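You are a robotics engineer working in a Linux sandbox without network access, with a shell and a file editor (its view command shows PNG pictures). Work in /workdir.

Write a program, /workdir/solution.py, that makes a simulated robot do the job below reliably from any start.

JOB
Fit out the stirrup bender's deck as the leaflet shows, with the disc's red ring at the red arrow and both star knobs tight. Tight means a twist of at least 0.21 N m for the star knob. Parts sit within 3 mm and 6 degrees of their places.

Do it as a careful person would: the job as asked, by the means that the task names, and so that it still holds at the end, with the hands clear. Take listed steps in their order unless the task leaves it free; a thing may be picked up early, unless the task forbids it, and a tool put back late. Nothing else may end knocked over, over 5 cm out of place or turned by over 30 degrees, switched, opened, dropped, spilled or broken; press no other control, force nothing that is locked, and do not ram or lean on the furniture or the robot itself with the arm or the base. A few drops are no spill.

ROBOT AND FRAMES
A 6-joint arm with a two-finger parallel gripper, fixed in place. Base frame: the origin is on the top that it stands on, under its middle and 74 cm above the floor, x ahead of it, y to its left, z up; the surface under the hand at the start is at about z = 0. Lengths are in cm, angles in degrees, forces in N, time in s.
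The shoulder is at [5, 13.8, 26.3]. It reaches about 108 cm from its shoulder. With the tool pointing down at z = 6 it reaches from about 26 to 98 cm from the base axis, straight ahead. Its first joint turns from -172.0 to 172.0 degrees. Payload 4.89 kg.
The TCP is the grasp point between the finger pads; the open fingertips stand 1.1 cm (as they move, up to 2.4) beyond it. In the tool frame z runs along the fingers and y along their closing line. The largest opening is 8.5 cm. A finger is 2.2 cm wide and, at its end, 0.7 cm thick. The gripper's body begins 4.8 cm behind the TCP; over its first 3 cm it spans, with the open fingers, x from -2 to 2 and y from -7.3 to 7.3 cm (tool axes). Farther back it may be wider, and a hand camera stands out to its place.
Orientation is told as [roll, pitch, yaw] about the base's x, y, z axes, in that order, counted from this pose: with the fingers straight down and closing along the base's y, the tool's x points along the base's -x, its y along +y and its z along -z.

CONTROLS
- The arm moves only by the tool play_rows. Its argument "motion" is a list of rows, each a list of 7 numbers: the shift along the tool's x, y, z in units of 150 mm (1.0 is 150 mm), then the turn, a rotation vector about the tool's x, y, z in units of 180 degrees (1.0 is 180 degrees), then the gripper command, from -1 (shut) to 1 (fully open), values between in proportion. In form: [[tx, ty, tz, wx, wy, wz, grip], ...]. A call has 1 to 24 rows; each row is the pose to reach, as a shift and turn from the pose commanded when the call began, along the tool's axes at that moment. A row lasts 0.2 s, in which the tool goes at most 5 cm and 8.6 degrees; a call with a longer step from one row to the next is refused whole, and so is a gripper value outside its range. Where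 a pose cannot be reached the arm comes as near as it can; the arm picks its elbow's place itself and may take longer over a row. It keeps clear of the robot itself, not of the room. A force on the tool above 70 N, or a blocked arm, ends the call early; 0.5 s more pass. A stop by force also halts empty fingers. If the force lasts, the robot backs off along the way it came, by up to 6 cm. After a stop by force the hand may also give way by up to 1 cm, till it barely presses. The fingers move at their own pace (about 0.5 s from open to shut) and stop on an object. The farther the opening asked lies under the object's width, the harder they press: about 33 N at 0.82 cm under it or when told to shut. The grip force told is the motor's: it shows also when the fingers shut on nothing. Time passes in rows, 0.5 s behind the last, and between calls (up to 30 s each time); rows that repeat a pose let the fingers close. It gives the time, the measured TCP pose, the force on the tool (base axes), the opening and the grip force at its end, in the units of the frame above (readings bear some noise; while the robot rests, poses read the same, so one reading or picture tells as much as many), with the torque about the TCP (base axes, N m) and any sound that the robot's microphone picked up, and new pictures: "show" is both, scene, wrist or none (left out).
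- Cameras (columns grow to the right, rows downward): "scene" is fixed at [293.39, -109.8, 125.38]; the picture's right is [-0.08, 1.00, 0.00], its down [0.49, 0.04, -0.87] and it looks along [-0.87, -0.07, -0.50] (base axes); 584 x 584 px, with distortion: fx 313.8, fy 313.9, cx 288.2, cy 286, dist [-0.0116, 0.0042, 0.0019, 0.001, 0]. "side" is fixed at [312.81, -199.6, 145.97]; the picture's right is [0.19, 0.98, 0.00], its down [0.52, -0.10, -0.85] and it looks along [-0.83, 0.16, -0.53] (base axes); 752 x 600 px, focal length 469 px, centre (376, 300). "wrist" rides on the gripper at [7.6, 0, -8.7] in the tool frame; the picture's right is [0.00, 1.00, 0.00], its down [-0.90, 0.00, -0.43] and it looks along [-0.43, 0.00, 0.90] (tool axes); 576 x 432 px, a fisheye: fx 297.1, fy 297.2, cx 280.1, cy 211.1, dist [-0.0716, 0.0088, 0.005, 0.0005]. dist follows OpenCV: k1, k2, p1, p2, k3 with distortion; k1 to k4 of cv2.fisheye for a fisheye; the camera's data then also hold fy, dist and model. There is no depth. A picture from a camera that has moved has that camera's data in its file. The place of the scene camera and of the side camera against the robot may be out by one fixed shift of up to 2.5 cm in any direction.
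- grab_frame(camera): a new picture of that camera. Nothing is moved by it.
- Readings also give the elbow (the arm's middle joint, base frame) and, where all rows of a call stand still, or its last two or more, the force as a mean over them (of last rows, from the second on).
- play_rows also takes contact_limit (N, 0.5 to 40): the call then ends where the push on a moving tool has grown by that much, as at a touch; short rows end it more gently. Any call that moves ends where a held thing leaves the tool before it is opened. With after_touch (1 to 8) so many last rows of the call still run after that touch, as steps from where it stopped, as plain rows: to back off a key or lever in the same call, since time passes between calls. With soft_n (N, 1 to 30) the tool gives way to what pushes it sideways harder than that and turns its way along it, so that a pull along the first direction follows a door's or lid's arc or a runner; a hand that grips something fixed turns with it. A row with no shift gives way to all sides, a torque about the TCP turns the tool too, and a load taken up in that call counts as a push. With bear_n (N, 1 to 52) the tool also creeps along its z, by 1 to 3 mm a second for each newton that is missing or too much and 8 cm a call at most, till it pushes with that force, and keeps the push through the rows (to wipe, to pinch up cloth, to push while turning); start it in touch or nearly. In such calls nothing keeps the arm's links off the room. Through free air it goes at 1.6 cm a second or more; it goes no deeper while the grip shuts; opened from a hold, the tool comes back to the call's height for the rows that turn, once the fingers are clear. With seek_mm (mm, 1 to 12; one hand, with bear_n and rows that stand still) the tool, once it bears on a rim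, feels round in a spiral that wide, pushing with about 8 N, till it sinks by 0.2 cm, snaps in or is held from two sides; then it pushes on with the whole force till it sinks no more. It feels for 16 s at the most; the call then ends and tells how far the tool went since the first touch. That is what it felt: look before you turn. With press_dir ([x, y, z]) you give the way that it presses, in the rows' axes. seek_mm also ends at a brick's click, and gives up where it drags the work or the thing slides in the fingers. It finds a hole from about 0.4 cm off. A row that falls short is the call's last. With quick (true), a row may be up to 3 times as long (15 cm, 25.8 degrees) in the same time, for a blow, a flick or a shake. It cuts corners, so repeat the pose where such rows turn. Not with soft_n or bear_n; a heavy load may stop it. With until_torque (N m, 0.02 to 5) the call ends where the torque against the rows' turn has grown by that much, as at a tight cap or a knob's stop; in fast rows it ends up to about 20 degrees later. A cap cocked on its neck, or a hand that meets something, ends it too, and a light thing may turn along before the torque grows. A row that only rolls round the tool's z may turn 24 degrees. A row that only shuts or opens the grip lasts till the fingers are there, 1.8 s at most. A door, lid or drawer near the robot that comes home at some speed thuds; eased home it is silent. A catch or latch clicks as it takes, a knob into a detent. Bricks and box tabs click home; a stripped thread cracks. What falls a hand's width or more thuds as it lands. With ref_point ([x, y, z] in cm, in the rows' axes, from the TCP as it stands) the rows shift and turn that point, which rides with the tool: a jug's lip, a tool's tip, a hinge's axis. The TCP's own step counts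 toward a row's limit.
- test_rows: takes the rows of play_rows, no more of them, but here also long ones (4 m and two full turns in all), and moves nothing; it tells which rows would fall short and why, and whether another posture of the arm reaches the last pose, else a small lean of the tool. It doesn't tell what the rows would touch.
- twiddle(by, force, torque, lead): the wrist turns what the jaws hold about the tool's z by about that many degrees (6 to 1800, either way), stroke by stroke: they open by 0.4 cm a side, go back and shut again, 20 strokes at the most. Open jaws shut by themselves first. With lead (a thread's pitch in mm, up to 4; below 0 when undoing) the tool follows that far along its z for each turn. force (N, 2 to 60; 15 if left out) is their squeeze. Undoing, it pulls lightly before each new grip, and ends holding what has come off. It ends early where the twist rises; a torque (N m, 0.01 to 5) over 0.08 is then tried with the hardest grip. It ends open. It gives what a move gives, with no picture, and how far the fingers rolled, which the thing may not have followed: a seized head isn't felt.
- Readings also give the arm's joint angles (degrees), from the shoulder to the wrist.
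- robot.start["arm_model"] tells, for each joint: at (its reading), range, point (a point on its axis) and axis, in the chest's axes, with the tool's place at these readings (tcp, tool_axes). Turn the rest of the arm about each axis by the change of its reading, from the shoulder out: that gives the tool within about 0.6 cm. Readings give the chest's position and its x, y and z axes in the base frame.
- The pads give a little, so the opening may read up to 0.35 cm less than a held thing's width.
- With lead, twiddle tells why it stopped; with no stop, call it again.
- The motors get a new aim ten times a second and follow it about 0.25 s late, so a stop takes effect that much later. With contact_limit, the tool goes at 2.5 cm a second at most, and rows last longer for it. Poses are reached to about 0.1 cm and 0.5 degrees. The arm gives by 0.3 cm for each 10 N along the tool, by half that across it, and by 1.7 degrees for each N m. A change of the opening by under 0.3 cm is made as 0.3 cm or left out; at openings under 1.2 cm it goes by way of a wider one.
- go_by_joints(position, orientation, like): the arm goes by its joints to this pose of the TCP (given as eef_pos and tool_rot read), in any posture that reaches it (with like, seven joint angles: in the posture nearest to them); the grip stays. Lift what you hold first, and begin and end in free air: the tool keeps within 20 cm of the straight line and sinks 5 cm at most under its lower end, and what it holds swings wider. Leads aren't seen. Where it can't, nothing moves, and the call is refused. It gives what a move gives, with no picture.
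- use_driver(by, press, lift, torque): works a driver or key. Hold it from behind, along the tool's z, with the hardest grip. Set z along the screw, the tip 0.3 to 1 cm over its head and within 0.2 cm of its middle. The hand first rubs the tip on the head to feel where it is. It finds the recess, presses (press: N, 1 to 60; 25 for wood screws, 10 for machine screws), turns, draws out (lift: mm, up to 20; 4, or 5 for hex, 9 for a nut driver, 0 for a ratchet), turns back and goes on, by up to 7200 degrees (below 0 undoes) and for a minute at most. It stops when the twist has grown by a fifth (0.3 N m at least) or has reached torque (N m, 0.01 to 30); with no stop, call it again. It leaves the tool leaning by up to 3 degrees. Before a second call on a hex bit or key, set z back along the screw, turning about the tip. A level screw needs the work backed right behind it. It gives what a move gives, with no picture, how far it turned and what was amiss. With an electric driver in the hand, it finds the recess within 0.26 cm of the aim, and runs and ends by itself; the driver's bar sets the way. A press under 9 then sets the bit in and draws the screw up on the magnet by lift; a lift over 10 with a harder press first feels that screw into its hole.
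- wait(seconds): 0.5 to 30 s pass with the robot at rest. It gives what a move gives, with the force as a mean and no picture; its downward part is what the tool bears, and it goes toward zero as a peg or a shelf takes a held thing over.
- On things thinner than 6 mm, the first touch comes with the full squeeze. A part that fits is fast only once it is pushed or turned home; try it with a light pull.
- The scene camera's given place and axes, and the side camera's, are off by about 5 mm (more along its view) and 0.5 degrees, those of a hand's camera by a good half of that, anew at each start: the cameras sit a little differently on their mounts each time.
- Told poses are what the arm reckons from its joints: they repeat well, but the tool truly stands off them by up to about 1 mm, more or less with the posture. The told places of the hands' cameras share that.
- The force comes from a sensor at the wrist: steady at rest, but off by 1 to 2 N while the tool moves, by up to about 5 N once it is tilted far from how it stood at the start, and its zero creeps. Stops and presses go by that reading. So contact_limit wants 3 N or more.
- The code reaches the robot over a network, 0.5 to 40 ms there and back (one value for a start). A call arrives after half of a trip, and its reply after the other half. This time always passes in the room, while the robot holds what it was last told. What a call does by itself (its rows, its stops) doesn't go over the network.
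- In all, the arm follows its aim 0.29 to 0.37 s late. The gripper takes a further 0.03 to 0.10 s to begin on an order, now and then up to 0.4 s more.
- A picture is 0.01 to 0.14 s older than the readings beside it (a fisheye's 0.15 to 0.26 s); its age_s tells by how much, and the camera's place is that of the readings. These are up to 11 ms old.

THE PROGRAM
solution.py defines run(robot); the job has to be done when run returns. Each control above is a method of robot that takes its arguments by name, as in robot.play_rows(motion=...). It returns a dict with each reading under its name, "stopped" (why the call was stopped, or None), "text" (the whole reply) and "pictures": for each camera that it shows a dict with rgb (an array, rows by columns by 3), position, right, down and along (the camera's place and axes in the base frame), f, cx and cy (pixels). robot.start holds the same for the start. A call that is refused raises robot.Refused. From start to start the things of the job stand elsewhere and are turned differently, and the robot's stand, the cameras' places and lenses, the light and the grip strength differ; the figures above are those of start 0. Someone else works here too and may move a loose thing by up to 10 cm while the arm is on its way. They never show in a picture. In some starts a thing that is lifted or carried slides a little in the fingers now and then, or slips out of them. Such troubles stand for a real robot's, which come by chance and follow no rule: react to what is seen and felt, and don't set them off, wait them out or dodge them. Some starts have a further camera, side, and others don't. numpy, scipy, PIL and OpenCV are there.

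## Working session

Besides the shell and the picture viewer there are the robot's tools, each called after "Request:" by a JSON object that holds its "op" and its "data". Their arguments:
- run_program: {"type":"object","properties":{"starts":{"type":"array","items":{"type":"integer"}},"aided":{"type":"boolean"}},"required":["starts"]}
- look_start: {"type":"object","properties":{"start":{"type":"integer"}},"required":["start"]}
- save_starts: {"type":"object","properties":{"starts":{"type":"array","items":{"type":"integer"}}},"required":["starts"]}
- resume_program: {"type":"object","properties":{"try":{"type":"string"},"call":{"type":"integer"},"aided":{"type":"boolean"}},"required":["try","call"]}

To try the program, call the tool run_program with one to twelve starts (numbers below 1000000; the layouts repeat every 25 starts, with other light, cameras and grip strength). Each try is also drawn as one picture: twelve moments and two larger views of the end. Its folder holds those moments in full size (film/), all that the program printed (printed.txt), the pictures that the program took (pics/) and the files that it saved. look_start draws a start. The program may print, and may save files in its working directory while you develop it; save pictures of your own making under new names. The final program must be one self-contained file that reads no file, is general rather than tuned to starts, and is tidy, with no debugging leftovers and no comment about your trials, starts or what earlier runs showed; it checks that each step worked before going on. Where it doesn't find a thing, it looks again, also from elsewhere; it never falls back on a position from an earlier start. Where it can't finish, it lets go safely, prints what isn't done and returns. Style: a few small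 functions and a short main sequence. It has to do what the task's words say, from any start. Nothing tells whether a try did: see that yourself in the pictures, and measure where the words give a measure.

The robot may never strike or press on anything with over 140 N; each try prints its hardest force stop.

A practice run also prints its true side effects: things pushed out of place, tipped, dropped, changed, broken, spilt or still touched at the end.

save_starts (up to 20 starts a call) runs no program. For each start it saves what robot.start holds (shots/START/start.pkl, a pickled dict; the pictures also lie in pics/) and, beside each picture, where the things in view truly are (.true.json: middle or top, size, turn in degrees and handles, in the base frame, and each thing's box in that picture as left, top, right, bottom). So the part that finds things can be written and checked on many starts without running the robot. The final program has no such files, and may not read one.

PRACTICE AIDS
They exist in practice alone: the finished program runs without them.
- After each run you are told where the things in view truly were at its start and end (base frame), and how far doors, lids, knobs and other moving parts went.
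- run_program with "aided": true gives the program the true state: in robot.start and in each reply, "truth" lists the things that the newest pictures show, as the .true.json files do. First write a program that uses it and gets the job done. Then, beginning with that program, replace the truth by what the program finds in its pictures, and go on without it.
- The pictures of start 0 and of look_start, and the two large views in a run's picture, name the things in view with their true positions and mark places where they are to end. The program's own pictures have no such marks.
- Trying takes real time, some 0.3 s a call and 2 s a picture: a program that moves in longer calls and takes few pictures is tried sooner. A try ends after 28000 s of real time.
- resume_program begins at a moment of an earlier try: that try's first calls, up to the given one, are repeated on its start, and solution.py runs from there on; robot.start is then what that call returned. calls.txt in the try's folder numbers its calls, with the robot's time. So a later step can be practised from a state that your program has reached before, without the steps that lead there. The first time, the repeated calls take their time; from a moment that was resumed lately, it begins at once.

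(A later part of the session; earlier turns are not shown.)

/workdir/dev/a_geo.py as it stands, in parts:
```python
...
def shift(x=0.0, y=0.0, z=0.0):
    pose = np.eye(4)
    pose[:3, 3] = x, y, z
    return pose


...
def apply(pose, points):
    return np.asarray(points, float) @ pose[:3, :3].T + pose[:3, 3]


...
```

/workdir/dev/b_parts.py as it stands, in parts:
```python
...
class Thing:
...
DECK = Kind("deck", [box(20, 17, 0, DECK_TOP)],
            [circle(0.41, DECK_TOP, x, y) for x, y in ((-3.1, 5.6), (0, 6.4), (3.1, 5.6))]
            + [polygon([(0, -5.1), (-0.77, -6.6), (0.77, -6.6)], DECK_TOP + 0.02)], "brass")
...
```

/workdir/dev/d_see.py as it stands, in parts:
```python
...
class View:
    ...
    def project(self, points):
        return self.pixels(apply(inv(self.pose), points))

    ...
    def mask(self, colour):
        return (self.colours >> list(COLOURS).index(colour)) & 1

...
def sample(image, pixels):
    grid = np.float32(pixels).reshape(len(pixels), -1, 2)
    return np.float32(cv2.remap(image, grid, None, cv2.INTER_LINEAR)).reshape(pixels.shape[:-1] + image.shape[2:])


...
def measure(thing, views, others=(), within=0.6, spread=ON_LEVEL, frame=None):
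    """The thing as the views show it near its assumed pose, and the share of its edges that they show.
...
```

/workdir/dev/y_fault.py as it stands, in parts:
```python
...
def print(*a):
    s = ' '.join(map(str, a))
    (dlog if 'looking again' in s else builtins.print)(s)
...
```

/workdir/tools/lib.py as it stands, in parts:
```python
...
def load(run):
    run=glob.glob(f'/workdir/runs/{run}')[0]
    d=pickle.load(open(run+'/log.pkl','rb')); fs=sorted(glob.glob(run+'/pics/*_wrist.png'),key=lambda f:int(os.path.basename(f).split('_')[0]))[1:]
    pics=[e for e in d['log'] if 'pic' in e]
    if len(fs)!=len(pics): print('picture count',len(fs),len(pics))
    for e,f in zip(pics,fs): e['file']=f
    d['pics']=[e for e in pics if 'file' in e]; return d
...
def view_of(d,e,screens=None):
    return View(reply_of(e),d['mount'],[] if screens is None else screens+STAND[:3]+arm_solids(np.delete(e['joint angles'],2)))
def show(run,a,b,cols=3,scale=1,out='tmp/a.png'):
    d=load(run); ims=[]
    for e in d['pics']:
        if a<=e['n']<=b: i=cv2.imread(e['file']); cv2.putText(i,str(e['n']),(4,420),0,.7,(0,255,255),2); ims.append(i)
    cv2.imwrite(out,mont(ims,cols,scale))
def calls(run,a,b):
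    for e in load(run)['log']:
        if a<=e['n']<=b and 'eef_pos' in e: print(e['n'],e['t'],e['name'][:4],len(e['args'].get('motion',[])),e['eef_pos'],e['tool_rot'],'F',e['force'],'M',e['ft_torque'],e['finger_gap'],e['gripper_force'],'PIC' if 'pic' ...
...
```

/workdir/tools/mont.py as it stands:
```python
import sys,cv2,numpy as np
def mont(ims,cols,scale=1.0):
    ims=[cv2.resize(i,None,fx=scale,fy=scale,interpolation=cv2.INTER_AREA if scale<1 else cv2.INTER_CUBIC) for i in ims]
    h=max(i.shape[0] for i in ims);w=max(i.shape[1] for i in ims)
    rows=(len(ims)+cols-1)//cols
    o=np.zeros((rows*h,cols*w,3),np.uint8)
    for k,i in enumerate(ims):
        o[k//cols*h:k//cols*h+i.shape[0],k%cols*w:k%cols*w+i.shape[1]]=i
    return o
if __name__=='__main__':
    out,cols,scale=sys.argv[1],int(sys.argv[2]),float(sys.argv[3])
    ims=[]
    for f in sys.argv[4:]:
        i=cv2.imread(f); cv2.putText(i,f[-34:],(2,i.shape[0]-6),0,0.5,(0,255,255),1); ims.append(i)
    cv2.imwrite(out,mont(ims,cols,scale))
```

Request:
{"op": "run_program", "data": {"starts": [21,22,25,26,27,28,29,31,33,34,35,36], "aided": true}}

```text
start 21: the program ran to its end; ended at 1088 s after 510 calls; force stops 0; side effects: none; picture: runs/016_start21/film.png
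truly, at the start (base frame, cm): thrust washer middle [25.5, 22.8, 1.4], turned 23.0 degrees; bending disc middle [36.3, 5.6, 2.5], turned 59.0 degrees; centre sleeve middle [16.6, 50.5, 1.3], turned -110.0 degrees; angle stop peg middle [66.3, 23.5, 2.2], turned 9.0 degrees; small pin bar middle [15.3, 29.8, 0.8], turned 3.0 degrees; collar pin middle [42.3, 47.3, 2.4], turned 123.0 degrees; feed roller middle [57.4, 39.9, 1.8], turned 62.0 degrees; small pin bar middle [1.3, 24.7, 0.8], turned 15.0 degrees; collar pin middle [69.6, 36.1, 2.4], turned 102.0 degrees; pin roller middle [47.4, 15.8, 1.3], turned -124.0 degrees; feed roller middle [59.8, 44.3, 1.8], turned 62.0 degrees; star knob middle [72.4, 19.9, 1.1], turned 134.0 degrees
truly, at the end (base frame, cm): bending disc middle [44.0, 27.5, 5.9], turned 0.0 degrees; centre sleeve middle [44.0, 27.5, 6.1], turned -153.0 degrees; angle stop peg middle [44.0, 33.9, 3.7], turned 64.0 degrees; small pin bar middle [51.6, 27.5, 3.8], turned 0.0 degrees; collar pin middle [44.0, 24.2, 5.9], turned 169.0 degrees; pin roller middle [44.0, 24.2, 6.1], turned 30.0 degrees; feed roller middle [57.7, 27.6, 3.6], turned 180.0 degrees; small pin bar middle [36.4, 27.5, 3.8], turned 0.0 degrees; collar pin middle [36.4, 24.2, 5.9], turned 102.0 degrees; pin roller middle [36.4, 24.3, 6.1], turned -77.0 degrees; feed roller middle [30.3, 27.5, 3.6], turned 180.0 degrees; star knob middle [51.6, 33.7, 5.7], turned 152.0 degrees; star knob middle [36.4, 33.7, 5.7], turned -99.0 degrees; pin holder middle [71.0, 30.5, 0.8], turned 0.0 degrees; roller rest middle [58.5, 42.0, 1.0], turned -28.0 degrees; washer rest middle [25.4, 22.7, 0.6], turned 23.0 degrees
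stop peg: stopped in row 7: the held thing left the tool; the commanded pose is now the measured one; looking again
pin roller: stopped in row 7: the held thing left the tool; the commanded pose is now the measured one; looking again
The deck is fitted out and both knobs are tight.
1058s 510 calls
VERDICT ok 0.12

start 22: the program ran to its end; ended at 1344 s after 666 calls; force stops 0; side effects: none; picture: runs/016_start22/film.png
truly, at the start (base frame, cm): thrust washer middle [38.1, -17.5, 1.4], turned -101.0 degrees; bending disc middle [23.3, -19.9, 2.5], turned -90.0 degrees; centre sleeve middle [41.6, -27.3, 1.3], turned -154.0 degrees; angle stop peg middle [36.7, -75.9, 2.2], turned 145.0 degrees; small pin bar middle [19.4, -8.9, 0.8], turned -117.0 degrees; collar pin middle [41.1, -46.6, 0.7], turned 92.0 degrees; pin roller middle [34.9, -92.9, 1.3], turned -162.0 degrees; feed roller middle [41.2, -67.9, 1.8], turned 5.0 degrees; small pin bar middle [35.8, -0.4, 0.8], turned 9.0 degrees; collar pin middle [33.1, -60.6, 2.4], turned -48.0 degrees; pin roller middle [18.0, -62.6, 1.3], turned 125.0 degrees; feed roller middle [46.2, -67.5, 1.8], turned 5.0 degrees; star knob middle [15.3, -79.0, 1.1], turned 163.0 degrees; star knob middle [25.4, -81.2, 1.1], turned -4.0 degrees; bending deck leaflet middle [60.9, -42.9, 13.3], turned -91.0 degrees; washer rest middle [38.1, -17.5, 0.6], turned -101.0 degrees
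truly, at the end (base frame, cm): bending disc middle [27.5, -44.0, 5.9], turned -90.0 degrees; centre sleeve middle [27.4, -44.0, 6.1], turned -178.0 degrees; angle stop peg middle [33.9, -44.0, 3.7], turned -161.0 degrees; small pin bar middle [27.5, -36.4, 3.8], turned -90.0 degrees; collar pin middle [24.2, -44.0, 5.9], turned 146.0 degrees; pin roller middle [24.2, -44.1, 6.1], turned -87.0 degrees; feed roller middle [27.6, -57.7, 3.6], turned 90.0 degrees; small pin bar middle [27.5, -51.6, 3.8], turned 90.0 degrees; collar pin middle [24.2, -36.4, 5.9], turned -78.0 degrees; pin roller middle [24.3, -36.4, 6.1], turned 124.0 degrees; feed roller middle [27.6, -30.3, 3.6], turned 90.0 degrees; star knob middle [33.7, -36.4, 5.7], turned 164.0 degrees; star knob middle [33.7, -51.6, 5.7], turned -15.0 degrees; pin holder middle [30.5, -71.0, 0.8], turned -90.0 degrees; roller rest middle [43.7, -67.7, 1.0], turned -85.0 degrees; washer rest middle [38.1, -17.5, 0.6], turned -101.0 degrees
bending disc: the bending disc does not go in; looking again
bending disc: stopped in row 6: the held thing left the tool; the commanded pose is now the measured one; looking again
The deck is fitted out and both knobs are tight.
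1289s 666 calls
VERDICT ok 0.17

start 25: the program ran to its end; ended at 1011 s after 449 calls; force stops 0; side effects: none; picture: runs/016_start25/film.png
truly, at the start (base frame, cm): thrust washer middle [31.9, 31.2, 1.4], turned -29.0 degrees; bending disc middle [31.4, 8.8, 2.5], turned 99.0 degrees; centre sleeve middle [57.8, 38.4, 1.3], turned 150.0 degrees; small pin bar middle [18.0, 22.6, 0.8], turned 3.0 degrees; feed roller middle [73.1, 33.7, 1.8], turned 67.0 degrees; small pin bar middle [6.4, 46.0, 0.8], turned 4.0 degrees; collar pin middle [52.3, 7.7, 2.4], turned 62.0 degrees; pin roller middle [78.6, 19.4, 1.3], turned 13.0 degrees; feed roller middle [75.0, 38.3, 1.8], turned 67.0 degrees; star knob middle [86.7, 32.7, 1.1], turned -52.0 degrees; star knob middle [89.9, 20.1, 1.1], turned -16.0 degrees; bending deck leaflet middle [45.9, 55.0, 13.3], turned -5.0 degrees; washer rest middle [31.9, 31.2, 0.6], turned -29.0 degrees
truly, at the end (base frame, cm): bending disc middle [49.0, 22.5, 5.9], turned 0.0 degrees; centre sleeve middle [49.1, 22.5, 6.1], turned 136.0 degrees; angle stop peg middle [49.0, 28.8, 3.7], turned -6.0 degrees; small pin bar middle [56.6, 22.4, 3.8], turned 0.0 degrees; collar pin middle [41.4, 19.2, 5.9], turned -121.0 degrees; pin roller middle [49.1, 19.1, 6.1], turned -69.0 degrees; feed roller middle [62.7, 22.5, 3.6], turned 180.0 degrees; small pin bar middle [41.4, 22.5, 3.8], turned 0.0 degrees; collar pin middle [49.1, 19.1, 5.9], turned 166.0 degrees; pin roller middle [41.4, 19.2, 6.1], turned 14.0 degrees; feed roller middle [35.3, 22.5, 3.6], turned 180.0 degrees; star knob middle [41.4, 28.7, 5.7], turned -58.0 degrees; star knob middle [56.6, 28.7, 5.7], turned -19.0 degrees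; pin holder middle [76.0, 25.5, 0.8], turned 0.0 degrees; roller rest middle [74.0, 35.9, 1.0], turned -23.0 degrees; washer rest middle [31.9, 31.2, 0.6], turned -29.0 degrees
The deck is fitted out and both knobs are tight.
953s 449 calls
VERDICT ok 0.15

start 26: the program ran to its end; ended at 1072 s after 476 calls; force stops 0; side effects: none; picture: runs/016_start26/film.png
truly, at the start (base frame, cm): thrust washer middle [21.6, 31.4, 1.4], turned 20.0 degrees; bending disc middle [32.1, 43.7, 2.5], turned 167.0 degrees; centre sleeve middle [50.5, 41.5, 1.3], turned -45.0 degrees; angle stop peg middle [87.1, 38.4, 2.2], turned -62.0 degrees; small pin bar middle [14.0, 26.1, 0.8], turned 5.0 degrees; collar pin middle [45.7, 37.4, 2.4], turned -61.0 degrees; pin roller middle [51.7, 47.6, 1.3], turned 137.0 degrees; feed roller middle [73.9, 39.5, 1.8], turned 122.0 degrees; small pin bar middle [3.1, 36.9, 0.8], turned -17.0 degrees; collar pin middle [49.0, 11.8, 2.4], turned -105.0 degrees; pin roller middle [86.1, 18.6, 1.3], turned -145.0 degrees; feed roller middle [71.2, 43.7, 1.8], turned 122.0 degrees; star knob middle [63.1, 13.4, 1.1], turned -33.0 degrees; star knob middle [83.8, 29.2, 1.1], turned -9.0 degrees; bending deck leaflet middle [43.5, 62.0, 13.3], turned 0.0 degrees; washer rest middle [21.6, 31.4, 0.6], turned 20.0 degrees
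truly, at the end (base frame, cm): bending disc middle [44.0, 27.5, 5.9], turned 0.0 degrees; centre sleeve middle [44.0, 27.5, 6.1], turned -60.0 degrees; angle stop peg middle [44.0, 33.9, 3.7], turned -1.0 degrees; small pin bar middle [51.6, 27.5, 3.8], turned 0.0 degrees; collar pin middle [44.0, 24.2, 5.9], turned -60.0 degrees; pin roller middle [36.5, 24.2, 6.1], turned 150.0 degrees; feed roller middle [30.3, 27.5, 3.6], turned 180.0 degrees; small pin bar middle [36.4, 27.5, 3.8], turned 0.0 degrees; collar pin middle [36.4, 24.2, 5.9], turned -90.0 degrees; pin roller middle [44.0, 24.2, 6.1], turned -70.0 degrees; feed roller middle [57.7, 27.5, 3.6], turned 180.0 degrees; star knob middle [51.6, 33.7, 5.7], turned -16.0 degrees; star knob middle [36.4, 33.7, 5.7], turned 1.0 degrees; pin holder middle [71.0, 30.5, 0.8], turned 0.0 degrees; roller rest middle [72.6, 41.6, 1.0], turned 32.0 degrees; washer rest middle [21.6, 31.4, 0.6], turned 20.0 degrees
pin bar: the pin bar is no longer where it was; looking again
The deck is fitted out and both knobs are tight.
1007s 476 calls
VERDICT ok 0.11

start 27: the program ran to its end; ended at 1168 s after 551 calls; force stops 0; side effects: none; picture: runs/016_start27/film.png
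truly, at the start (base frame, cm): thrust washer middle [28.2, 35.3, 1.4], turned -17.0 degrees; bending disc middle [35.3, 16.2, 2.5], turned 135.0 degrees; centre sleeve middle [46.6, 45.3, 1.3], turned 153.0 degrees; angle stop peg middle [70.2, 48.4, 2.2], turned -73.0 degrees; small pin bar middle [14.2, 28.4, 0.8], turned -33.0 degrees; collar pin middle [65.4, 44.4, 2.4], turned -54.0 degrees; pin roller middle [53.2, 42.6, 1.3], turned -106.0 degrees; feed roller middle [79.5, 37.4, 1.8], turned 73.0 degrees; small pin bar middle [21.0, 46.7, 0.8], turned 120.0 degrees; pin roller middle [69.8, 28.2, 1.3], turned 25.0 degrees; feed roller middle [81.0, 42.1, 1.8], turned 73.0 degrees; star knob middle [94.2, 41.5, 1.1], turned -11.0 degrees
truly, at the end (base frame, cm): bending disc middle [54.0, 27.5, 5.9], turned -2.0 degrees; angle stop peg middle [70.2, 48.4, 2.2], turned -73.0 degrees; small pin bar middle [61.6, 27.4, 3.8], turned 0.0 degrees; collar pin middle [65.4, 44.4, 2.4], turned -54.0 degrees; feed roller middle [76.5, 31.2, 1.0], turned -83.0 degrees; small pin bar middle [46.4, 27.6, 3.8], turned 180.0 degrees; collar pin middle [93.7, 20.4, 2.4], turned 39.0 degrees; pin roller middle [58.0, 4.5, 1.3], turned 46.0 degrees; feed roller middle [40.3, 27.6, 3.6], turned 180.0 degrees; star knob middle [61.6, 33.7, 5.7], turned -22.0 degrees; pin holder middle [81.4, 29.0, 0.8], turned 12.0 degrees; roller rest middle [80.2, 39.8, 1.0], turned -17.0 degrees; bending deck leaflet middle [55.7, 62.1, 13.3], turned 0.0 degrees
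feed roller: stopped in row 9: the held thing left the tool; the commanded pose is now the measured one; looking again
feed roller: the fingers cannot get at the feed roller; looking again
feed roller: the fingers cannot get at the feed roller; looking again
feed roller: the fingers cannot get at the feed roller; looking again
feed roller: the fingers cannot get at the feed roller; looking again
feed roller: the fingers cannot get at the feed roller; looking again
feed roller: the fingers cannot get at the feed roller; looking again
feed roller: the fingers cannot get at the feed roller; looking again
feed roller: the fingers cannot get at the feed roller; looking again
feed roller: the fingers cannot get at the feed roller; looking again
feed roller: the fingers cannot get at the feed roller; looking again
Stopped: the feed roller could not be fitted. Not fitted: feed roller, stop peg, centre sleeve, collar pin, collar pin, pin roller, pin roller
1104s 551 calls
VERDICT [('star knob', 15.2), ('feed roller', 9.89), ('stop peg', 21.78), ('centre sleeve', 19.85), ('collar pin', 23.44), ('collar pin', 27.93), ('pin roller', 19.01), ('pin roller', 20.18)] 0.11

start 28: the program ran to its end; ended at 1143 s after 531 calls; force stops 0; side effects: none; picture: runs/016_start28/film.png
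truly, at the start (base frame, cm): thrust washer middle [41.3, -3.7, 1.4], turned -75.0 degrees; bending disc middle [38.6, -18.9, 2.5], turned -110.0 degrees; centre sleeve middle [38.1, 22.1, 1.3], turned -167.0 degrees; angle stop peg middle [64.3, -41.4, 2.2], turned -83.0 degrees; small pin bar middle [56.3, 9.0, 0.8], turned -140.0 degrees; collar pin middle [94.3, -19.6, 2.4], turned -45.0 degrees; feed roller middle [82.3, -30.1, 1.8], turned 43.0 degrees; small pin bar middle [31.0, 4.4, 0.8], turned -45.0 degrees; collar pin middle [74.6, -10.6, 2.4], turned 70.0 degrees; pin roller middle [69.5, -33.1, 1.3], turned -157.0 degrees; feed roller middle [85.9, -26.7, 1.8], turned 43.0 degrees; star knob middle [71.0, -39.0, 1.1], turned -42.0 degrees; star knob middle [77.5, -50.4, 1.1], turned 62.0 degrees; bending deck leaflet middle [77.5, 7.6, 13.3], turned -46.0 degrees; washer rest middle [41.3, -3.7, 0.6], turned -75.0 degrees
truly, at the end (base frame, cm): bending disc middle [57.6, -18.7, 5.9], turned -45.0 degrees; centre sleeve middle [57.7, -18.7, 6.1], turned 147.0 degrees; angle stop peg middle [62.1, -14.2, 3.7], turned -9.0 degrees; small pin bar middle [63.0, -24.1, 3.8], turned -45.0 degrees; collar pin middle [49.9, -15.7, 5.9], turned -61.0 degrees; pin roller middle [55.4, -21.1, 6.1], turned -5.0 degrees; feed roller middle [67.3, -28.4, 3.6], turned 135.0 degrees; small pin bar middle [52.2, -13.4, 3.8], turned -45.0 degrees; collar pin middle [55.3, -21.1, 5.9], turned 130.0 degrees; pin roller middle [50.0, -15.7, 6.1], turned -173.0 degrees; feed roller middle [48.0, -9.0, 3.6], turned 135.0 degrees; star knob middle [67.4, -19.7, 5.7], turned -45.0 degrees; star knob middle [56.6, -9.0, 5.7], turned 58.0 degrees; pin holder middle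 [78.8, -35.7, 0.8], turned -45.0 degrees; roller rest middle [84.1, -28.4, 1.0], turned -47.0 degrees; washer rest middle [41.3, -3.7, 0.6], turned -75.0 degrees
The deck is fitted out and both knobs are tight.
1065s 531 calls
VERDICT ok 0.12

start 29: the program ran to its end; ended at 1067 s after 499 calls; force stops 0; side effects: none; picture: runs/016_start29/film.png
truly, at the start (base frame, cm): thrust washer middle [19.4, 36.1, 1.4], turned 39.0 degrees; bending disc middle [20.0, 13.6, 2.5], turned -48.0 degrees; centre sleeve middle [33.0, 38.4, 1.3], turned -136.0 degrees; angle stop peg middle [55.0, 40.0, 2.2], turned 32.0 degrees; small pin bar middle [9.0, 31.4, 0.8], turned -7.0 degrees; collar pin middle [49.4, 10.0, 2.4], turned 19.0 degrees; pin roller middle [52.4, 22.2, 1.3], turned 124.0 degrees; feed roller middle [67.9, 36.0, 1.8], turned 89.0 degrees; small pin bar middle [-4.4, 39.4, 0.8], turned 18.0 degrees; collar pin middle [76.0, 28.9, 2.4], turned -2.0 degrees; pin roller middle [53.8, -0.1, 1.3], turned -175.0 degrees; feed roller middle [68.0, 41.0, 1.8], turned 89.0 degrees; star knob middle [69.6, 9.0, 1.1], turned 174.0 degrees; star knob middle [78.9, 40.0, 1.1], turned -117.0 degrees; pin holder middle [66.0, 25.5, 0.8], turned 0.0 degrees; roller rest middle [68.0, 38.4, 1.0], turned -1.0 degrees
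truly, at the end (base frame, cm): bending disc middle [39.0, 22.5, 5.9], turned 0.0 degrees; centre sleeve middle [39.0, 22.5, 6.1], turned -165.0 degrees; angle stop peg middle [39.0, 28.9, 3.7], turned 77.0 degrees; small pin bar middle [46.6, 22.5, 3.8], turned 0.0 degrees; collar pin middle [39.0, 19.2, 5.9], turned 109.0 degrees; pin roller middle [39.0, 19.2, 6.1], turned 109.0 degrees; feed roller middle [52.7, 22.6, 3.6], turned -180.0 degrees; small pin bar middle [31.3, 22.5, 3.8], turned 0.0 degrees; collar pin middle [31.4, 19.2, 5.9], turned -2.0 degrees; pin roller middle [31.4, 19.1, 6.1], turned -115.0 degrees; feed roller middle [25.3, 22.4, 3.6], turned -180.0 degrees; star knob middle [31.4, 28.7, 5.7], turned -161.0 degrees; star knob middle [46.6, 28.7, 5.7], turned -132.0 degrees; pin holder middle [66.0, 25.5, 0.8], turned 0.0 degrees; roller rest middle [68.0, 38.4, 1.0], turned -1.0 degrees; washer rest middle [19.4, 36.1, 0.6], turned 39.0 degrees
The deck is fitted out and both knobs are tight.
985s 499 calls
VERDICT ok 0.14

start 31: the program ran to its end; ended at 1006 s after 449 calls; force stops 0; side effects: none; picture: runs/016_start31/film.png
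truly, at the start (base frame, cm): thrust washer middle [21.6, 28.3, 1.4], turned -29.0 degrees; bending disc middle [22.7, 17.4, 2.5], turned 166.0 degrees; centre sleeve middle [27.6, 38.8, 1.3], turned -58.0 degrees; angle stop peg middle [53.2, 11.3, 2.2], turned -83.0 degrees; small pin bar middle [-4.4, 44.1, 0.8], turned -106.0 degrees; collar pin middle [33.8, 15.6, 2.4], turned -142.0 degrees; pin roller middle [51.8, 47.4, 1.3], turned 27.0 degrees; feed roller middle [69.2, 41.7, 1.8], turned 82.0 degrees; small pin bar middle [14.2, 50.7, 0.8], turned 72.0 degrees; collar pin middle [88.2, 36.2, 2.4], turned -132.0 degrees; pin roller middle [66.6, 21.4, 1.3], turned 117.0 degrees; feed roller middle [69.9, 46.7, 1.8], turned 82.0 degrees; star knob middle [87.0, 27.2, 1.1], turned -59.0 degrees; star knob middle [71.5, 12.5, 1.1], turned 21.0 degrees; washer rest middle [21.6, 28.3, 0.6], turned -29.0 degrees; bending deck leaflet middle [44.2, 62.3, 13.3], turned 0.0 degrees
truly, at the end (base frame, cm): bending disc middle [44.0, 27.5, 5.9], turned 0.0 degrees; centre sleeve middle [44.0, 27.5, 6.1], turned -90.0 degrees; angle stop peg middle [44.0, 33.9, 3.7], turned -8.0 degrees; small pin bar middle [36.4, 27.5, 3.8], turned -180.0 degrees; collar pin middle [36.5, 24.2, 5.9], turned -127.0 degrees; pin roller middle [36.5, 24.2, 6.1], turned 41.0 degrees; feed roller middle [57.7, 27.5, 3.6], turned -180.0 degrees; small pin bar middle [51.6, 27.5, 3.8], turned 180.0 degrees; collar pin middle [44.0, 24.2, 5.9], turned -56.0 degrees; pin roller middle [44.0, 24.1, 6.1], turned 177.0 degrees; feed roller middle [30.4, 27.4, 3.6], turned 180.0 degrees; star knob middle [36.4, 33.7, 5.7], turned -60.0 degrees; star knob middle [51.6, 33.7, 5.7],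 turned 31.0 degrees; pin holder middle [71.0, 30.5, 0.8], turned 0.0 degrees; roller rest middle [69.5, 44.2, 1.0], turned -8.0 degrees; washer rest middle [21.6, 28.3, 0.6], turned -29.0 degrees
The deck is fitted out and both knobs are tight.
954s 449 calls
VERDICT ok 0.12

start 33: the program ran to its end; ended at 1101 s after 505 calls; force stops 0; side effects: none; picture: runs/016_start33/film.png
truly, at the start (base frame, cm): thrust washer middle [8.9, 35.9, 1.4], turned -4.0 degrees; bending disc middle [11.4, 20.4, 2.5], turned -57.0 degrees; centre sleeve middle [18.7, 39.7, 1.3], turned 65.0 degrees; angle stop peg middle [30.8, 41.9, 2.2], turned 77.0 degrees; small pin bar middle [-1.0, 23.6, 0.8], turned -5.0 degrees; collar pin middle [49.5, 33.4, 2.4], turned -157.0 degrees; pin roller middle [47.4, 14.8, 1.3], turned 90.0 degrees; feed roller middle [50.7, 41.1, 1.8], turned 78.0 degrees; small pin bar middle [-11.9, 28.1, 0.8], turned -2.0 degrees; collar pin middle [36.1, 14.1, 2.4], turned 144.0 degrees; pin roller middle [47.8, 8.6, 1.3], turned 94.0 degrees; feed roller middle [51.8, 46.0, 1.8], turned 78.0 degrees; star knob middle [71.6, 48.7, 1.1], turned 75.0 degrees; star knob middle [76.0, 8.1, 1.1], turned -79.0 degrees; pin holder middle [61.0, 30.5, 0.8], turned 0.0 degrees
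truly, at the end (base frame, cm): bending disc middle [34.0, 27.5, 5.9], turned 0.0 degrees; centre sleeve middle [34.1, 27.5, 6.1], turned 34.0 degrees; angle stop peg middle [34.0, 33.9, 3.7], turned 107.0 degrees; small pin bar middle [41.6, 27.5, 3.8], turned 0.0 degrees; collar pin middle [34.0, 24.1, 5.9], turned -142.0 degrees; pin roller middle [26.4, 24.2, 6.1], turned 136.0 degrees; feed roller middle [47.7, 27.4, 3.6], turned 180.0 degrees; small pin bar middle [26.4, 27.5, 3.8], turned 0.0 degrees; collar pin middle [26.4, 24.2, 5.9], turned 173.0 degrees; pin roller middle [34.0, 24.1, 6.1], turned 170.0 degrees; feed roller middle [20.3, 27.5, 3.6], turned -180.0 degrees; star knob middle [41.6, 33.7, 5.7], turned 62.0 degrees; star knob middle [26.4, 33.7, 5.7], turned -47.0 degrees; pin holder middle [61.0, 30.5, 0.8], turned 0.0 degrees; roller rest middle [51.2, 43.5, 1.0], turned -12.0 degrees; washer rest middle [8.9, 35.9, 0.6], turned -4.0 degrees
thrust washer: stopped in row 3: the held thing left the tool; the commanded pose is now the measured one; looking again
The deck is fitted out and both knobs are tight.
1031s 505 calls
VERDICT ok 0.12

start 34: the program ran to its end; ended at 1163 s after 551 calls; force stops 0; side effects: none; picture: runs/016_start34/film.png
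truly, at the start (base frame, cm): thrust washer middle [26.4, 25.9, 1.4], turned 30.0 degrees; bending disc middle [30.4, -1.4, 2.5], turned 19.0 degrees; centre sleeve middle [14.2, 30.7, 1.3], turned -9.0 degrees; angle stop peg middle [60.0, 9.3, 2.2], turned 32.0 degrees; small pin bar middle [18.5, 47.1, 0.8], turned -163.0 degrees; collar pin middle [64.8, 24.2, 2.4], turned -149.0 degrees; pin roller middle [63.2, 37.0, 1.3], turned 147.0 degrees; feed roller middle [74.9, 29.1, 1.8], turned 94.0 degrees; small pin bar middle [8.3, 19.3, 0.8], turned -17.0 degrees; collar pin middle [73.2, 7.1, 2.4], turned -65.0 degrees; pin roller middle [47.8, 0.5, 1.3], turned 99.0 degrees; feed roller middle [74.5, 34.1, 1.8], turned 94.0 degrees; star knob middle [91.8, 17.3, 1.1], turned 163.0 degrees; star knob middle [89.9, 9.2, 1.1], turned -14.0 degrees
truly, at the end (base frame, cm): bending disc middle [49.0, 17.5, 5.9], turned 0.0 degrees; centre sleeve middle [49.0, 17.5, 6.1], turned -55.0 degrees; angle stop peg middle [49.0, 23.9, 3.7], turned 124.0 degrees; small pin bar middle [56.6, 17.5, 3.8], turned -180.0 degrees; collar pin middle [49.0, 14.2, 5.9], turned -133.0 degrees; pin roller middle [41.4, 14.3, 6.1], turned 133.0 degrees; feed roller middle [35.3, 17.6, 3.6], turned 180.0 degrees; small pin bar middle [41.4, 17.6, 3.8], turned 0.0 degrees; collar pin middle [41.4, 14.3, 5.9], turned -65.0 degrees; pin roller middle [49.0, 14.2, 6.1], turned -170.0 degrees; feed roller middle [62.7, 17.6, 3.6], turned -180.0 degrees; star knob middle [41.4, 23.7, 5.7], turned 163.0 degrees; star knob middle [56.6, 23.7, 5.7], turned -18.0 degrees; pin holder middle [76.0, 20.5, 0.8], turned 0.0 degrees; roller rest middle [74.7, 31.6, 1.0], turned 4.0 degrees
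star knob: the star knob is no longer where it was; looking again
The deck is fitted out and both knobs are tight.
1099s 551 calls
VERDICT ok 0.15

start 35: the program ran to its end; ended at 49 s after 34 calls; force stops 0; side effects: none; picture: runs/016_start35/film.png
truly, at the start (base frame, cm): thrust washer middle [28.6, 34.3, 1.4], turned 17.0 degrees; bending disc middle [47.9, 9.1, 2.5], turned -7.0 degrees; centre sleeve middle [26.4, 27.0, 1.3], turned -179.0 degrees; small pin bar middle [14.8, 39.9, 0.8], turned 79.0 degrees; collar pin middle [61.8, 13.8, 2.4], turned 89.0 degrees; pin roller middle [37.5, 28.5, 1.3], turned -104.0 degrees; feed roller middle [79.0, 39.7, 1.8], turned 65.0 degrees; small pin bar middle [39.2, 40.0, 0.8], turned 178.0 degrees; pin roller middle [66.6, 43.4, 1.3], turned 90.0 degrees; feed roller middle [81.1, 44.3, 1.8], turned 65.0 degrees; bending deck leaflet middle [53.1, 61.0, 13.3], turned 3.0 degrees; washer rest middle [28.6, 34.3, 0.6], turned 17.0 degrees
truly, at the end (base frame, cm): thrust washer middle [28.6, 34.3, 1.4], turned 17.0 degrees; bending disc middle [47.9, 9.1, 2.5], turned -7.0 degrees; centre sleeve middle [26.4, 27.0, 1.3], turned -179.0 degrees; angle stop peg middle [99.3, 14.3, 2.2], turned 149.0 degrees; small pin bar middle [14.8, 39.9, 0.8], turned 79.0 degrees; collar pin middle [61.8, 13.8, 2.4], turned 89.0 degrees; pin roller middle [37.5, 28.5, 1.3], turned -104.0 degrees; feed roller middle [79.0, 39.7, 1.8], turned 65.0 degrees; small pin bar middle [39.2, 40.0, 0.8], turned 178.0 degrees; collar pin middle [70.8, 9.3, 2.4], turned 4.0 degrees; pin roller middle [66.6, 43.4, 1.3], turned 90.0 degrees; feed roller middle [81.1, 44.3, 1.8], turned 65.0 degrees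; star knob middle [94.2, 41.2, 1.1], turned 99.0 degrees; star knob middle [93.3, 24.2, 1.1], turned 5.0 degrees
Stopped: the deck is not in sight. Not fitted: thrust washer, bending disc, pin bar, pin bar, star knob, star knob, feed roller, feed roller, stop peg, centre sleeve, collar pin, collar pin, pin roller, pin roller
38s 34 calls

start 36: the program ran to its end; ended at 1168 s after 511 calls; force stops 0; side effects: none; picture: runs/016_start36/film.png
truly, at the start (base frame, cm): bending disc middle [27.4, -2.7, 2.5], turned 104.0 degrees; centre sleeve middle [13.7, 15.6, 1.3], turned 122.0 degrees; angle stop peg middle [66.6, 3.5, 2.2], turned -138.0 degrees; small pin bar middle [10.7, 40.8, 0.8], turned 149.0 degrees; collar pin middle [25.0, 9.8, 2.4], turned 14.0 degrees; feed roller middle [68.9, 23.7, 1.8], turned 107.0 degrees; collar pin middle [78.8, -1.7, 2.4], turned 47.0 degrees; feed roller middle [67.4, 28.5, 1.8], turned 107.0 degrees; star knob middle [82.0, 19.8, 1.1], turned 152.0 degrees
truly, at the end (base frame, cm): bending disc middle [44.0, 12.5, 5.9], turned 2.0 degrees; centre sleeve middle [44.0, 12.5, 6.1], turned 67.0 degrees; angle stop peg middle [44.0, 18.9, 3.7], turned -47.0 degrees; small pin bar middle [36.4, 12.5, 3.8], turned 0.0 degrees; collar pin middle [36.4, 9.2, 5.9], turned -28.0 degrees; pin roller middle [44.0, 9.2, 6.1], turned 47.0 degrees; feed roller middle [30.3, 12.4, 3.6], turned 0.0 degrees; small pin bar middle [51.6, 12.6, 3.8], turned -180.0 degrees; collar pin middle [44.0, 9.2, 5.9], turned -28.0 degrees; pin roller middle [36.4, 9.2, 6.1], turned -141.0 degrees; feed roller middle [57.7, 12.5, 3.6], turned 0.0 degrees; star knob middle [36.4, 18.7, 5.7], turned 151.0 degrees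; star knob middle [51.6, 18.7, 5.7], turned 163.0 degrees; pin holder middle [71.0, 15.5, 0.8], turned 0.0 degrees; roller rest middle [68.2, 26.1, 1.0], turned 17.0 degrees; washer rest middle [24.1, 30.0, 0.6], turned -20.0 degrees
pin bar: stopped in row 6: the held thing left the tool; the commanded pose is now the measured one; looking again
The deck is fitted out and both knobs are tight.
1077s 511 calls
VERDICT ok 0.12
```

```bash
cd /workdir; python3 - <<'E'
exec(open('/workdir/tools/lib.py').read())
show('016_start35',0,40,4,0.6)
E
```

```text
(no output)
```

View /workdir/tmp/a.png

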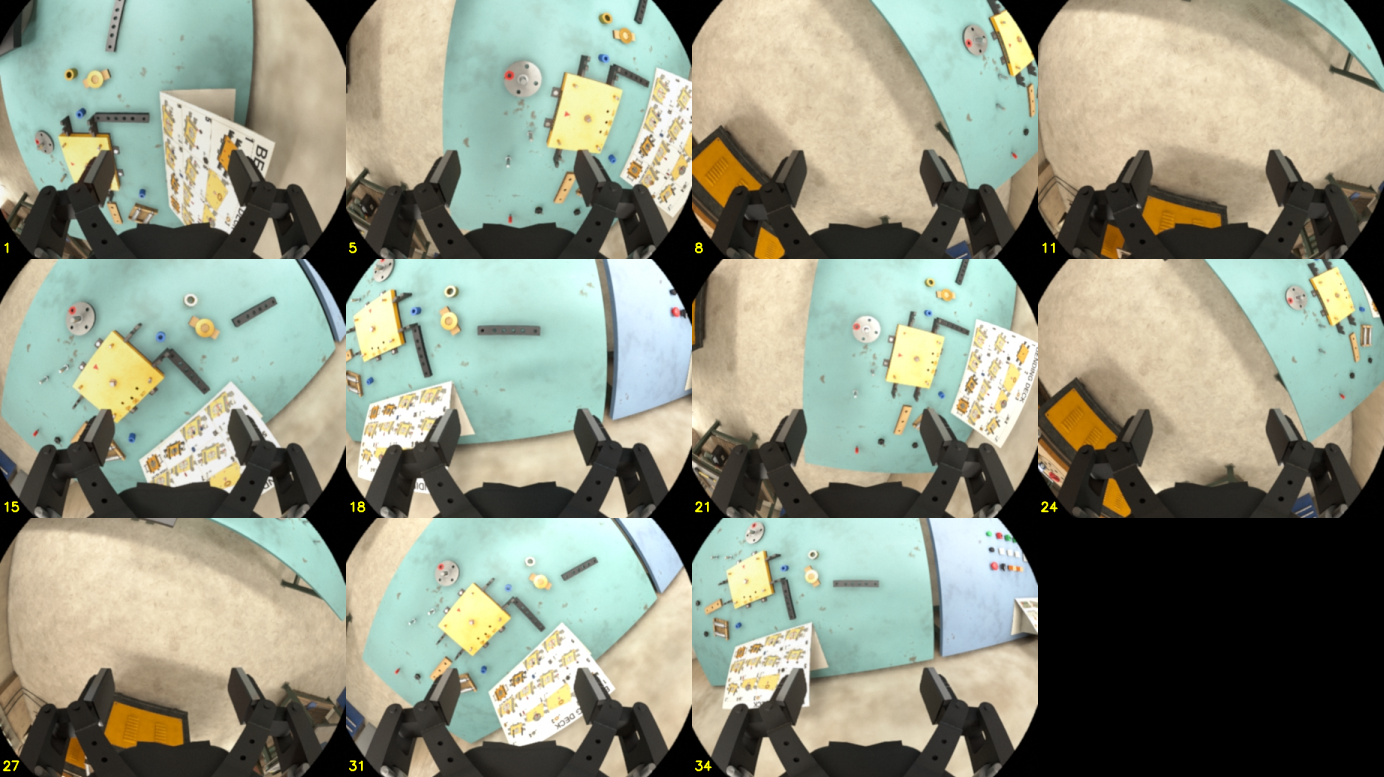

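```bash
cd /workdir; cat > tmp/s.py <<'E'
exec(open('/workdir/tools/lib.py').read())
d=load('016_start35')
P=shift(54,27.5)
for e in d['pics']:
    if e['n'] in (5,15,21,31):
        v=view_of(d,e,[])
        print(e['n'],[t for t in e['truth'] if 'holder' in t['name']][:1])
        pts=apply(P,[(0,-6.1,3),(3,0,3),(-5,3,3),(5,-3,3),(0,-14,0)])
        print(sample(v.image,v.project(pts)).tolist(), sample(v.mask('brass'),v.project(pts)), sample(v.mask('red'),v.project(pts)), measure(measure(Thing(DECK,P),[v],within=1.8)[0],[v])[1])
E
python3 tmp/s.py; ls shots | wc -l
```

```text
5 []
[[236.0, 150.0, 112.0], [248.0, 244.0, 160.0], [248.0, 248.0, 176.0], [247.0, 245.0, 169.0], [169.0, 212.0, 199.0]] [0. 1. 1. 1. 0.] [0. 0. 0. 0. 0.] 0.854913
15 []
[[230.0, 159.0, 113.0], [241.0, 233.0, 147.0], [240.0, 217.0, 113.0], [241.0, 238.0, 167.0], [157.0, 197.0, 185.0]] [0. 1. 1. 1. 0.] [0. 0. 0. 0. 0.] 0.9187303
21 []
[[245.0, 185.0, 137.0], [254.0, 254.0, 170.0], [255.0, 255.0, 186.0], [255.0, 255.0, 182.0], [184.0, 229.0, 218.0]] [0. 1. 1. 1. 0.] [0. 0. 0. 0. 0.] 0.92347044
31 []
[[245.0, 194.0, 134.0], [254.0, 254.0, 151.0], [254.0, 254.0, 152.0], [255.0, 255.0, 170.0], [178.0, 222.0, 208.0]] [0. 1. 1. 1. 0.] [0. 0. 0. 0. 0.] 0.8809245
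25
```

Request:
{"op": "save_starts", "data": {"starts": [100,101,102,103,104,105,106,107,108,109,110,111,112,113,114,115,116,117,118,119]}}

```text
shots/100: start.pkl, pics/000_scene.true.json, pics/000_wrist.true.json, pics/000_side.true.json
shots/101: start.pkl, pics/000_scene.true.json, pics/000_wrist.true.json, pics/000_side.true.json
shots/102: start.pkl, pics/000_scene.true.json, pics/000_wrist.true.json, pics/000_side.true.json
shots/103: start.pkl, pics/000_scene.true.json, pics/000_wrist.true.json, pics/000_side.true.json
shots/104: start.pkl, pics/000_scene.true.json, pics/000_wrist.true.json, pics/000_side.true.json
shots/105: start.pkl, pics/000_scene.true.json, pics/000_wrist.true.json, pics/000_side.true.json
shots/106: start.pkl, pics/000_scene.true.json, pics/000_wrist.true.json, pics/000_side.true.json
shots/107: start.pkl, pics/000_scene.true.json, pics/000_wrist.true.json, pics/000_side.true.json
shots/108: start.pkl, pics/000_scene.true.json, pics/000_wrist.true.json, pics/000_side.true.json
shots/109: start.pkl, pics/000_scene.true.json, pics/000_wrist.true.json, pics/000_side.true.json
shots/110: start.pkl, pics/000_scene.true.json, pics/000_wrist.true.json, pics/000_side.true.json
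shots/111: start.pkl, pics/000_scene.true.json, pics/000_wrist.true.json, pics/000_side.true.json
shots/112: start.pkl, pics/000_scene.true.json, pics/000_wrist.true.json, pics/000_side.true.json
shots/113: start.pkl, pics/000_scene.true.json, pics/000_wrist.true.json, pics/000_side.true.json
shots/114: start.pkl, pics/000_scene.true.json, pics/000_wrist.true.json, pics/000_side.true.json
shots/115: start.pkl, pics/000_scene.true.json, pics/000_wrist.true.json, pics/000_side.true.json
shots/116: start.pkl, pics/000_scene.true.json, pics/000_wrist.true.json, pics/000_side.true.json
shots/117: start.pkl, pics/000_scene.true.json, pics/000_wrist.true.json, pics/000_side.true.json
shots/118: start.pkl, pics/000_scene.true.json, pics/000_wrist.true.json, pics/000_side.true.json
shots/119: start.pkl, pics/000_scene.true.json, pics/000_wrist.true.json, pics/000_side.true.json
```

```bash
cd /workdir; grep -v plan_move runs/016_start27/dev.txt | cut -c1-170 | awk '/feed roller/{f=1} f' | grep -n "" | sed -n '50,90p'
```

```text
50:[186] check_hold -> star knob@[43.42 -0.37 9.47]t0 true-est [-0.02 -0.02 -0.02] tilt 0 2s
51:[186] pick_up star knob@[44.53 -0.19 1.54]t0 grasp(l10 w3.2 c0) -> 14s
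52:[189] check_hold -> star knob@[ 3.99 -22.96 8.44]t0 true-est [0.03 0.06 0.01] tilt 0 1s
53:[192] lower -> star knob@[ 4.03 -22.97 1.55]t0 10s
54:[199] locate star knob@[ 4. -23. 1.55]t0 -> star knob@[ 4.07 -22.91 1.55]t0 true-est [-0.05 0. 0. ] tilt 0 2s
55:[211] check_hold -> star knob@[ 4.03 -22.93 9.53]t0 true-est [-0.02 0.02 0.02] tilt 0 1s
56:[211] pick_up star knob@[ 4.07 -22.91 1.55]t0 grasp(l0 w3.2 c0) -> 12s
57:[214] check_hold -> star knob@[-7.63 6.2 9.99]t0 true-est [ 0.03 -0.02 0.05] tilt 0 1s
58:[217] lower -> star knob@[-7.59 6.19 6.84]t0 8s
59:[220] screw_on 0.80 -> 128s
60:[223] is_seated star knob@[-7.6 6.2 6.15]t0 -> True 0s
61:[223] fill star knob -> 178s
62:[228] locate star knob@[40.21 14.01 1.55]t0 -> star knob@[40.22 14. 1.55]t0 true-est [-0.02 0. -0. ] tilt 0 4s
63:[228] plan_aside star knob@[40.22 14. 1.55]t0 -> grasp(l20 w3.2 c0) 1s
64:[241] check_hold -> star knob@[38.02 13.2 9.59]t0 true-est [-0.02 0.01 -0.04] tilt 1 1s
65:[241] pick_up star knob@[40.22 14. 1.55]t0 grasp(l20 w3.2 c0) -> 13s
66:[244] check_hold -> star knob@[ 3.95 -22.92 8.58]t0 true-est [-0.04 0.01 -0.02] tilt 1 1s
67:[247] lower -> star knob@[ 3.97 -22.93 1.6 ]t0 9s
68:[254] locate star knob@[ 4. -23. 1.55]t0 -> star knob@[ 3.95 -22.92 1.55]t0 true-est [-0.03 0.01 0. ] tilt 0 2s
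69:[266] check_hold -> star knob@[ 3.95 -22.9 9.58]t0 true-est [-0.03 -0.01 -0.03] tilt 1 1s
70:[266] pick_up star knob@[ 3.95 -22.92 1.55]t0 grasp(l0 w3.2 c0) -> 12s
71:[269] check_hold -> star knob@[7.63 6.22 9.95]t0 true-est [-0.02 -0.03 -0. ] tilt 0 1s
72:[272] lower -> star knob@[7.63 6.17 6.88]t0 7s
73:[275] screw_on 0.80 -> 128s
74:[278] is_seated star knob@[7.6 6.2 6.15]t0 -> True 0s
75:[278] fill star knob -> 176s
76:[282] locate feed roller@[26.95 14.66 1.78]t90 -> feed roller@[26.98 14.63 1.78]t90 true-est [ 0.02 -0.02 0.02] tilt 11 3s
77:[294] check_hold -> feed roller@[26.94 14.64 9.76]t90 true-est [ 0.05 -0.04 0.03] tilt 11 1s
78:[294] pick_up feed roller@[26.98 14.63 1.78]t90 grasp(l0 w2.0 c0) -> 11s
79:[297] check_hold -> feed roller@[-13.69 0.02 8.04]t90 true-est [-0. 0.06 0.05] tilt 11 1s
80:[300] lower 1.40 -> feed roller@[-13.71 0.03 3.59]t90 9s
81:[300] insert 1.40 -> feed roller@[-13.71 0.03 3.59]t90 9s
82:[304] is_seated feed roller@[-13.7 0. 3.58]t90 -> True 0s
83:[304] fill feed roller -> 27s
84:[308] locate pin roller@[15.79 0.66 1.27]t0 -> pin roller@[15.78 0.65 1.27]t0 true-est [0.02 0.04 0.03] tilt 0 3s
85:[308] plan_aside pin roller@[15.78 0.65 1.27]t0 -> grasp(l0 w2.2 c0) 1s
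86:[320] check_hold -> pin roller@[15.79 0.67 9.25]t0 true-est [0.02 0.03 0.05] tilt 0 1s
87:[320] pick_up pin roller@[15.78 0.65 1.27]t0 grasp(l0 w2.2 c0) -> 13s
88:[323] check_hold -> pin roller@[ 4.02 -23.01 8.3 ]t0 true-est [-0.01 0. 0. ] tilt 0 1s
89:[326] lower -> pin roller@[ 4.04 -23. 1.3 ]t0 8s
90:[333] locate feed roller@[25.49 9.84 1.79]t90 -> feed roller@[25.53 9.84 1.79]t90 true-est [-0.03 0.06 0.01] tilt 11 4s
```

```bash
cd /workdir; grep -v plan_move runs/016_start27/dev.txt | cut -c1-150 | sed -n '/^\[333\]/,$p' | head -20; python3 - <<'E'
exec(open('/workdir/tools/lib.py').read())
show('016_start27',333,375,4,0.6)
calls('016_start27',340,352)
E
```

```text
[333] locate feed roller@[25.49 9.84 1.79]t90 -> feed roller@[25.53 9.84 1.79]t90 true-est [-0.03 0.06 0.01] tilt 11 4s
[345] check_hold -> feed roller@[25.52 9.85 9.75]t90 true-est [-0.02 0.05 -0.05] tilt 11 1s
[345] pick_up feed roller@[25.53 9.84 1.79]t90 grasp(l0 w2.0 c0) -> 11s
[347] lower 1.40 RAISED stopped in row 9: the held thing left the tool; the commanded pose is now the measured one
[347] insert 1.40 RAISED stopped in row 9: the held thing left the tool; the commanded pose is now the measured one
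[350] free_hand -> 2s
[366] find feed roller True -> feed roller@[22.47 3.66 0.98]t90 true-est [0.03 0.03 0.02] tilt 169 6s
[366] find pin holder False -> pin holder@[27.37 1.47 0.77]t0 1s
[366] search_near feed roller@[20.91 5.21 9.03]t90 -> 18s
[369] locate feed roller@[22.47 3.66 0.98]t90 -> feed roller@[22.47 3.67 0.98]t90 true-est [0.04 0.03 0.02] tilt 169 5s
[369] plan_aside feed roller@[22.47 3.67 0.98]t90 -> None 4s
[369] plan_rake feed roller@[22.47 3.67 0.98]t90 1.50 -> None 0s
[369] rake_out feed roller@[22.47 3.67 0.98]t90 RAISED the fingers cannot get at the feed roller
[371] free_hand -> 3s
[386] find feed roller True -> feed roller@[22.48 3.62 0.99]t90 true-est [0.02 0.07 0.01] tilt 169 7s
[386] search_near feed roller@[22.47 3.66 0.98]t90 -> 18s
[389] locate feed roller@[22.48 3.62 0.99]t90 -> feed roller@[22.48 3.66 0.99]t90 true-est [0.02 0.04 0.01] tilt 169 4s
[389] plan_aside feed roller@[22.48 3.66 0.99]t90 -> None 3s
[389] plan_rake feed roller@[22.48 3.66 0.99]t90 1.50 -> None 0s
[389] rake_out feed roller@[22.48 3.66 0.99]t90 RAISED the fingers cannot get at the feed roller
340 869.6 play 2 [79.47, 37.35, 3.48] [0.3, -0.1, -16.7] F [0.1, -0.5, -0.2] M [0.06, -0.02, 0.04] 2.29 0.0  
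341 870.8 play 2 [79.48, 37.35, 3.48] [0.3, -0.1, -16.7] F [0.0, -0.6, -0.1] M [0.07, -0.05, 0.03] 1.96 2.9  
342 872.1 play 2 [79.48, 37.35, 3.48] [0.3, -0.1, -16.7] F [0.1, -0.5, -0.1] M [0.07, -0.02, 0.03] 1.96 41.7  
343 873.4 play 3 [79.47, 37.34, 4.94] [0.3, -0.1, -16.7] F [0.1, -0.4, -2.8] M [0.04, 0.0, -0.01] 1.96 41.8  
344 875.5 play 7 [79.48, 37.35, 11.43] [0.3, -0.1, -16.7] F [0.3, 0.2, -2.5] M [-0.04, 0.04, 0.0] 1.96 42.0  
345 876.4 play 1 [79.48, 37.35, 11.45] [0.3, -0.1, -16.7] F [0.2, 0.4, -2.5] M [-0.06, 0.01, 0.0] 1.96 41.8 PIC 
347 878.8 play 18 [74.88, 32.68, 10.73] [0.2, 0.0, 32.7] F [0.4, -0.5, -0.4] M [0.05, 0.07, 0.03] 0.0 33.5  ['stopped in row 9: the held thing left the tool; the commanded pose is now the measured one']
348 880.1 play 2 [74.89, 32.68, 10.74] [0.2, 0.0, 32.7] F [0.6, -0.1, -0.2] M [0.0, 0.08, 0.03] 1.08 0.0  
349 881.2 play 2 [74.86, 32.69, 12.21] [0.2, 0.0, 32.7] F [-0.1, -0.5, -0.9] M [0.06, -0.03, 0.01] 1.08 0.1  
350 882.9 play 5 [74.87, 32.68, 16.22] [0.2, 0.0, 32.7] F [0.2, 0.4, 0.2] M [-0.06, 0.01, 0.01] 1.08 0.0  
351 884.6 play 2 [74.87, 32.68, 16.22] [0.2, 0.0, 32.7] F [-0.1, 0.1, 0.0] M [-0.03, -0.04, 0.01] 8.51 0.1  
```

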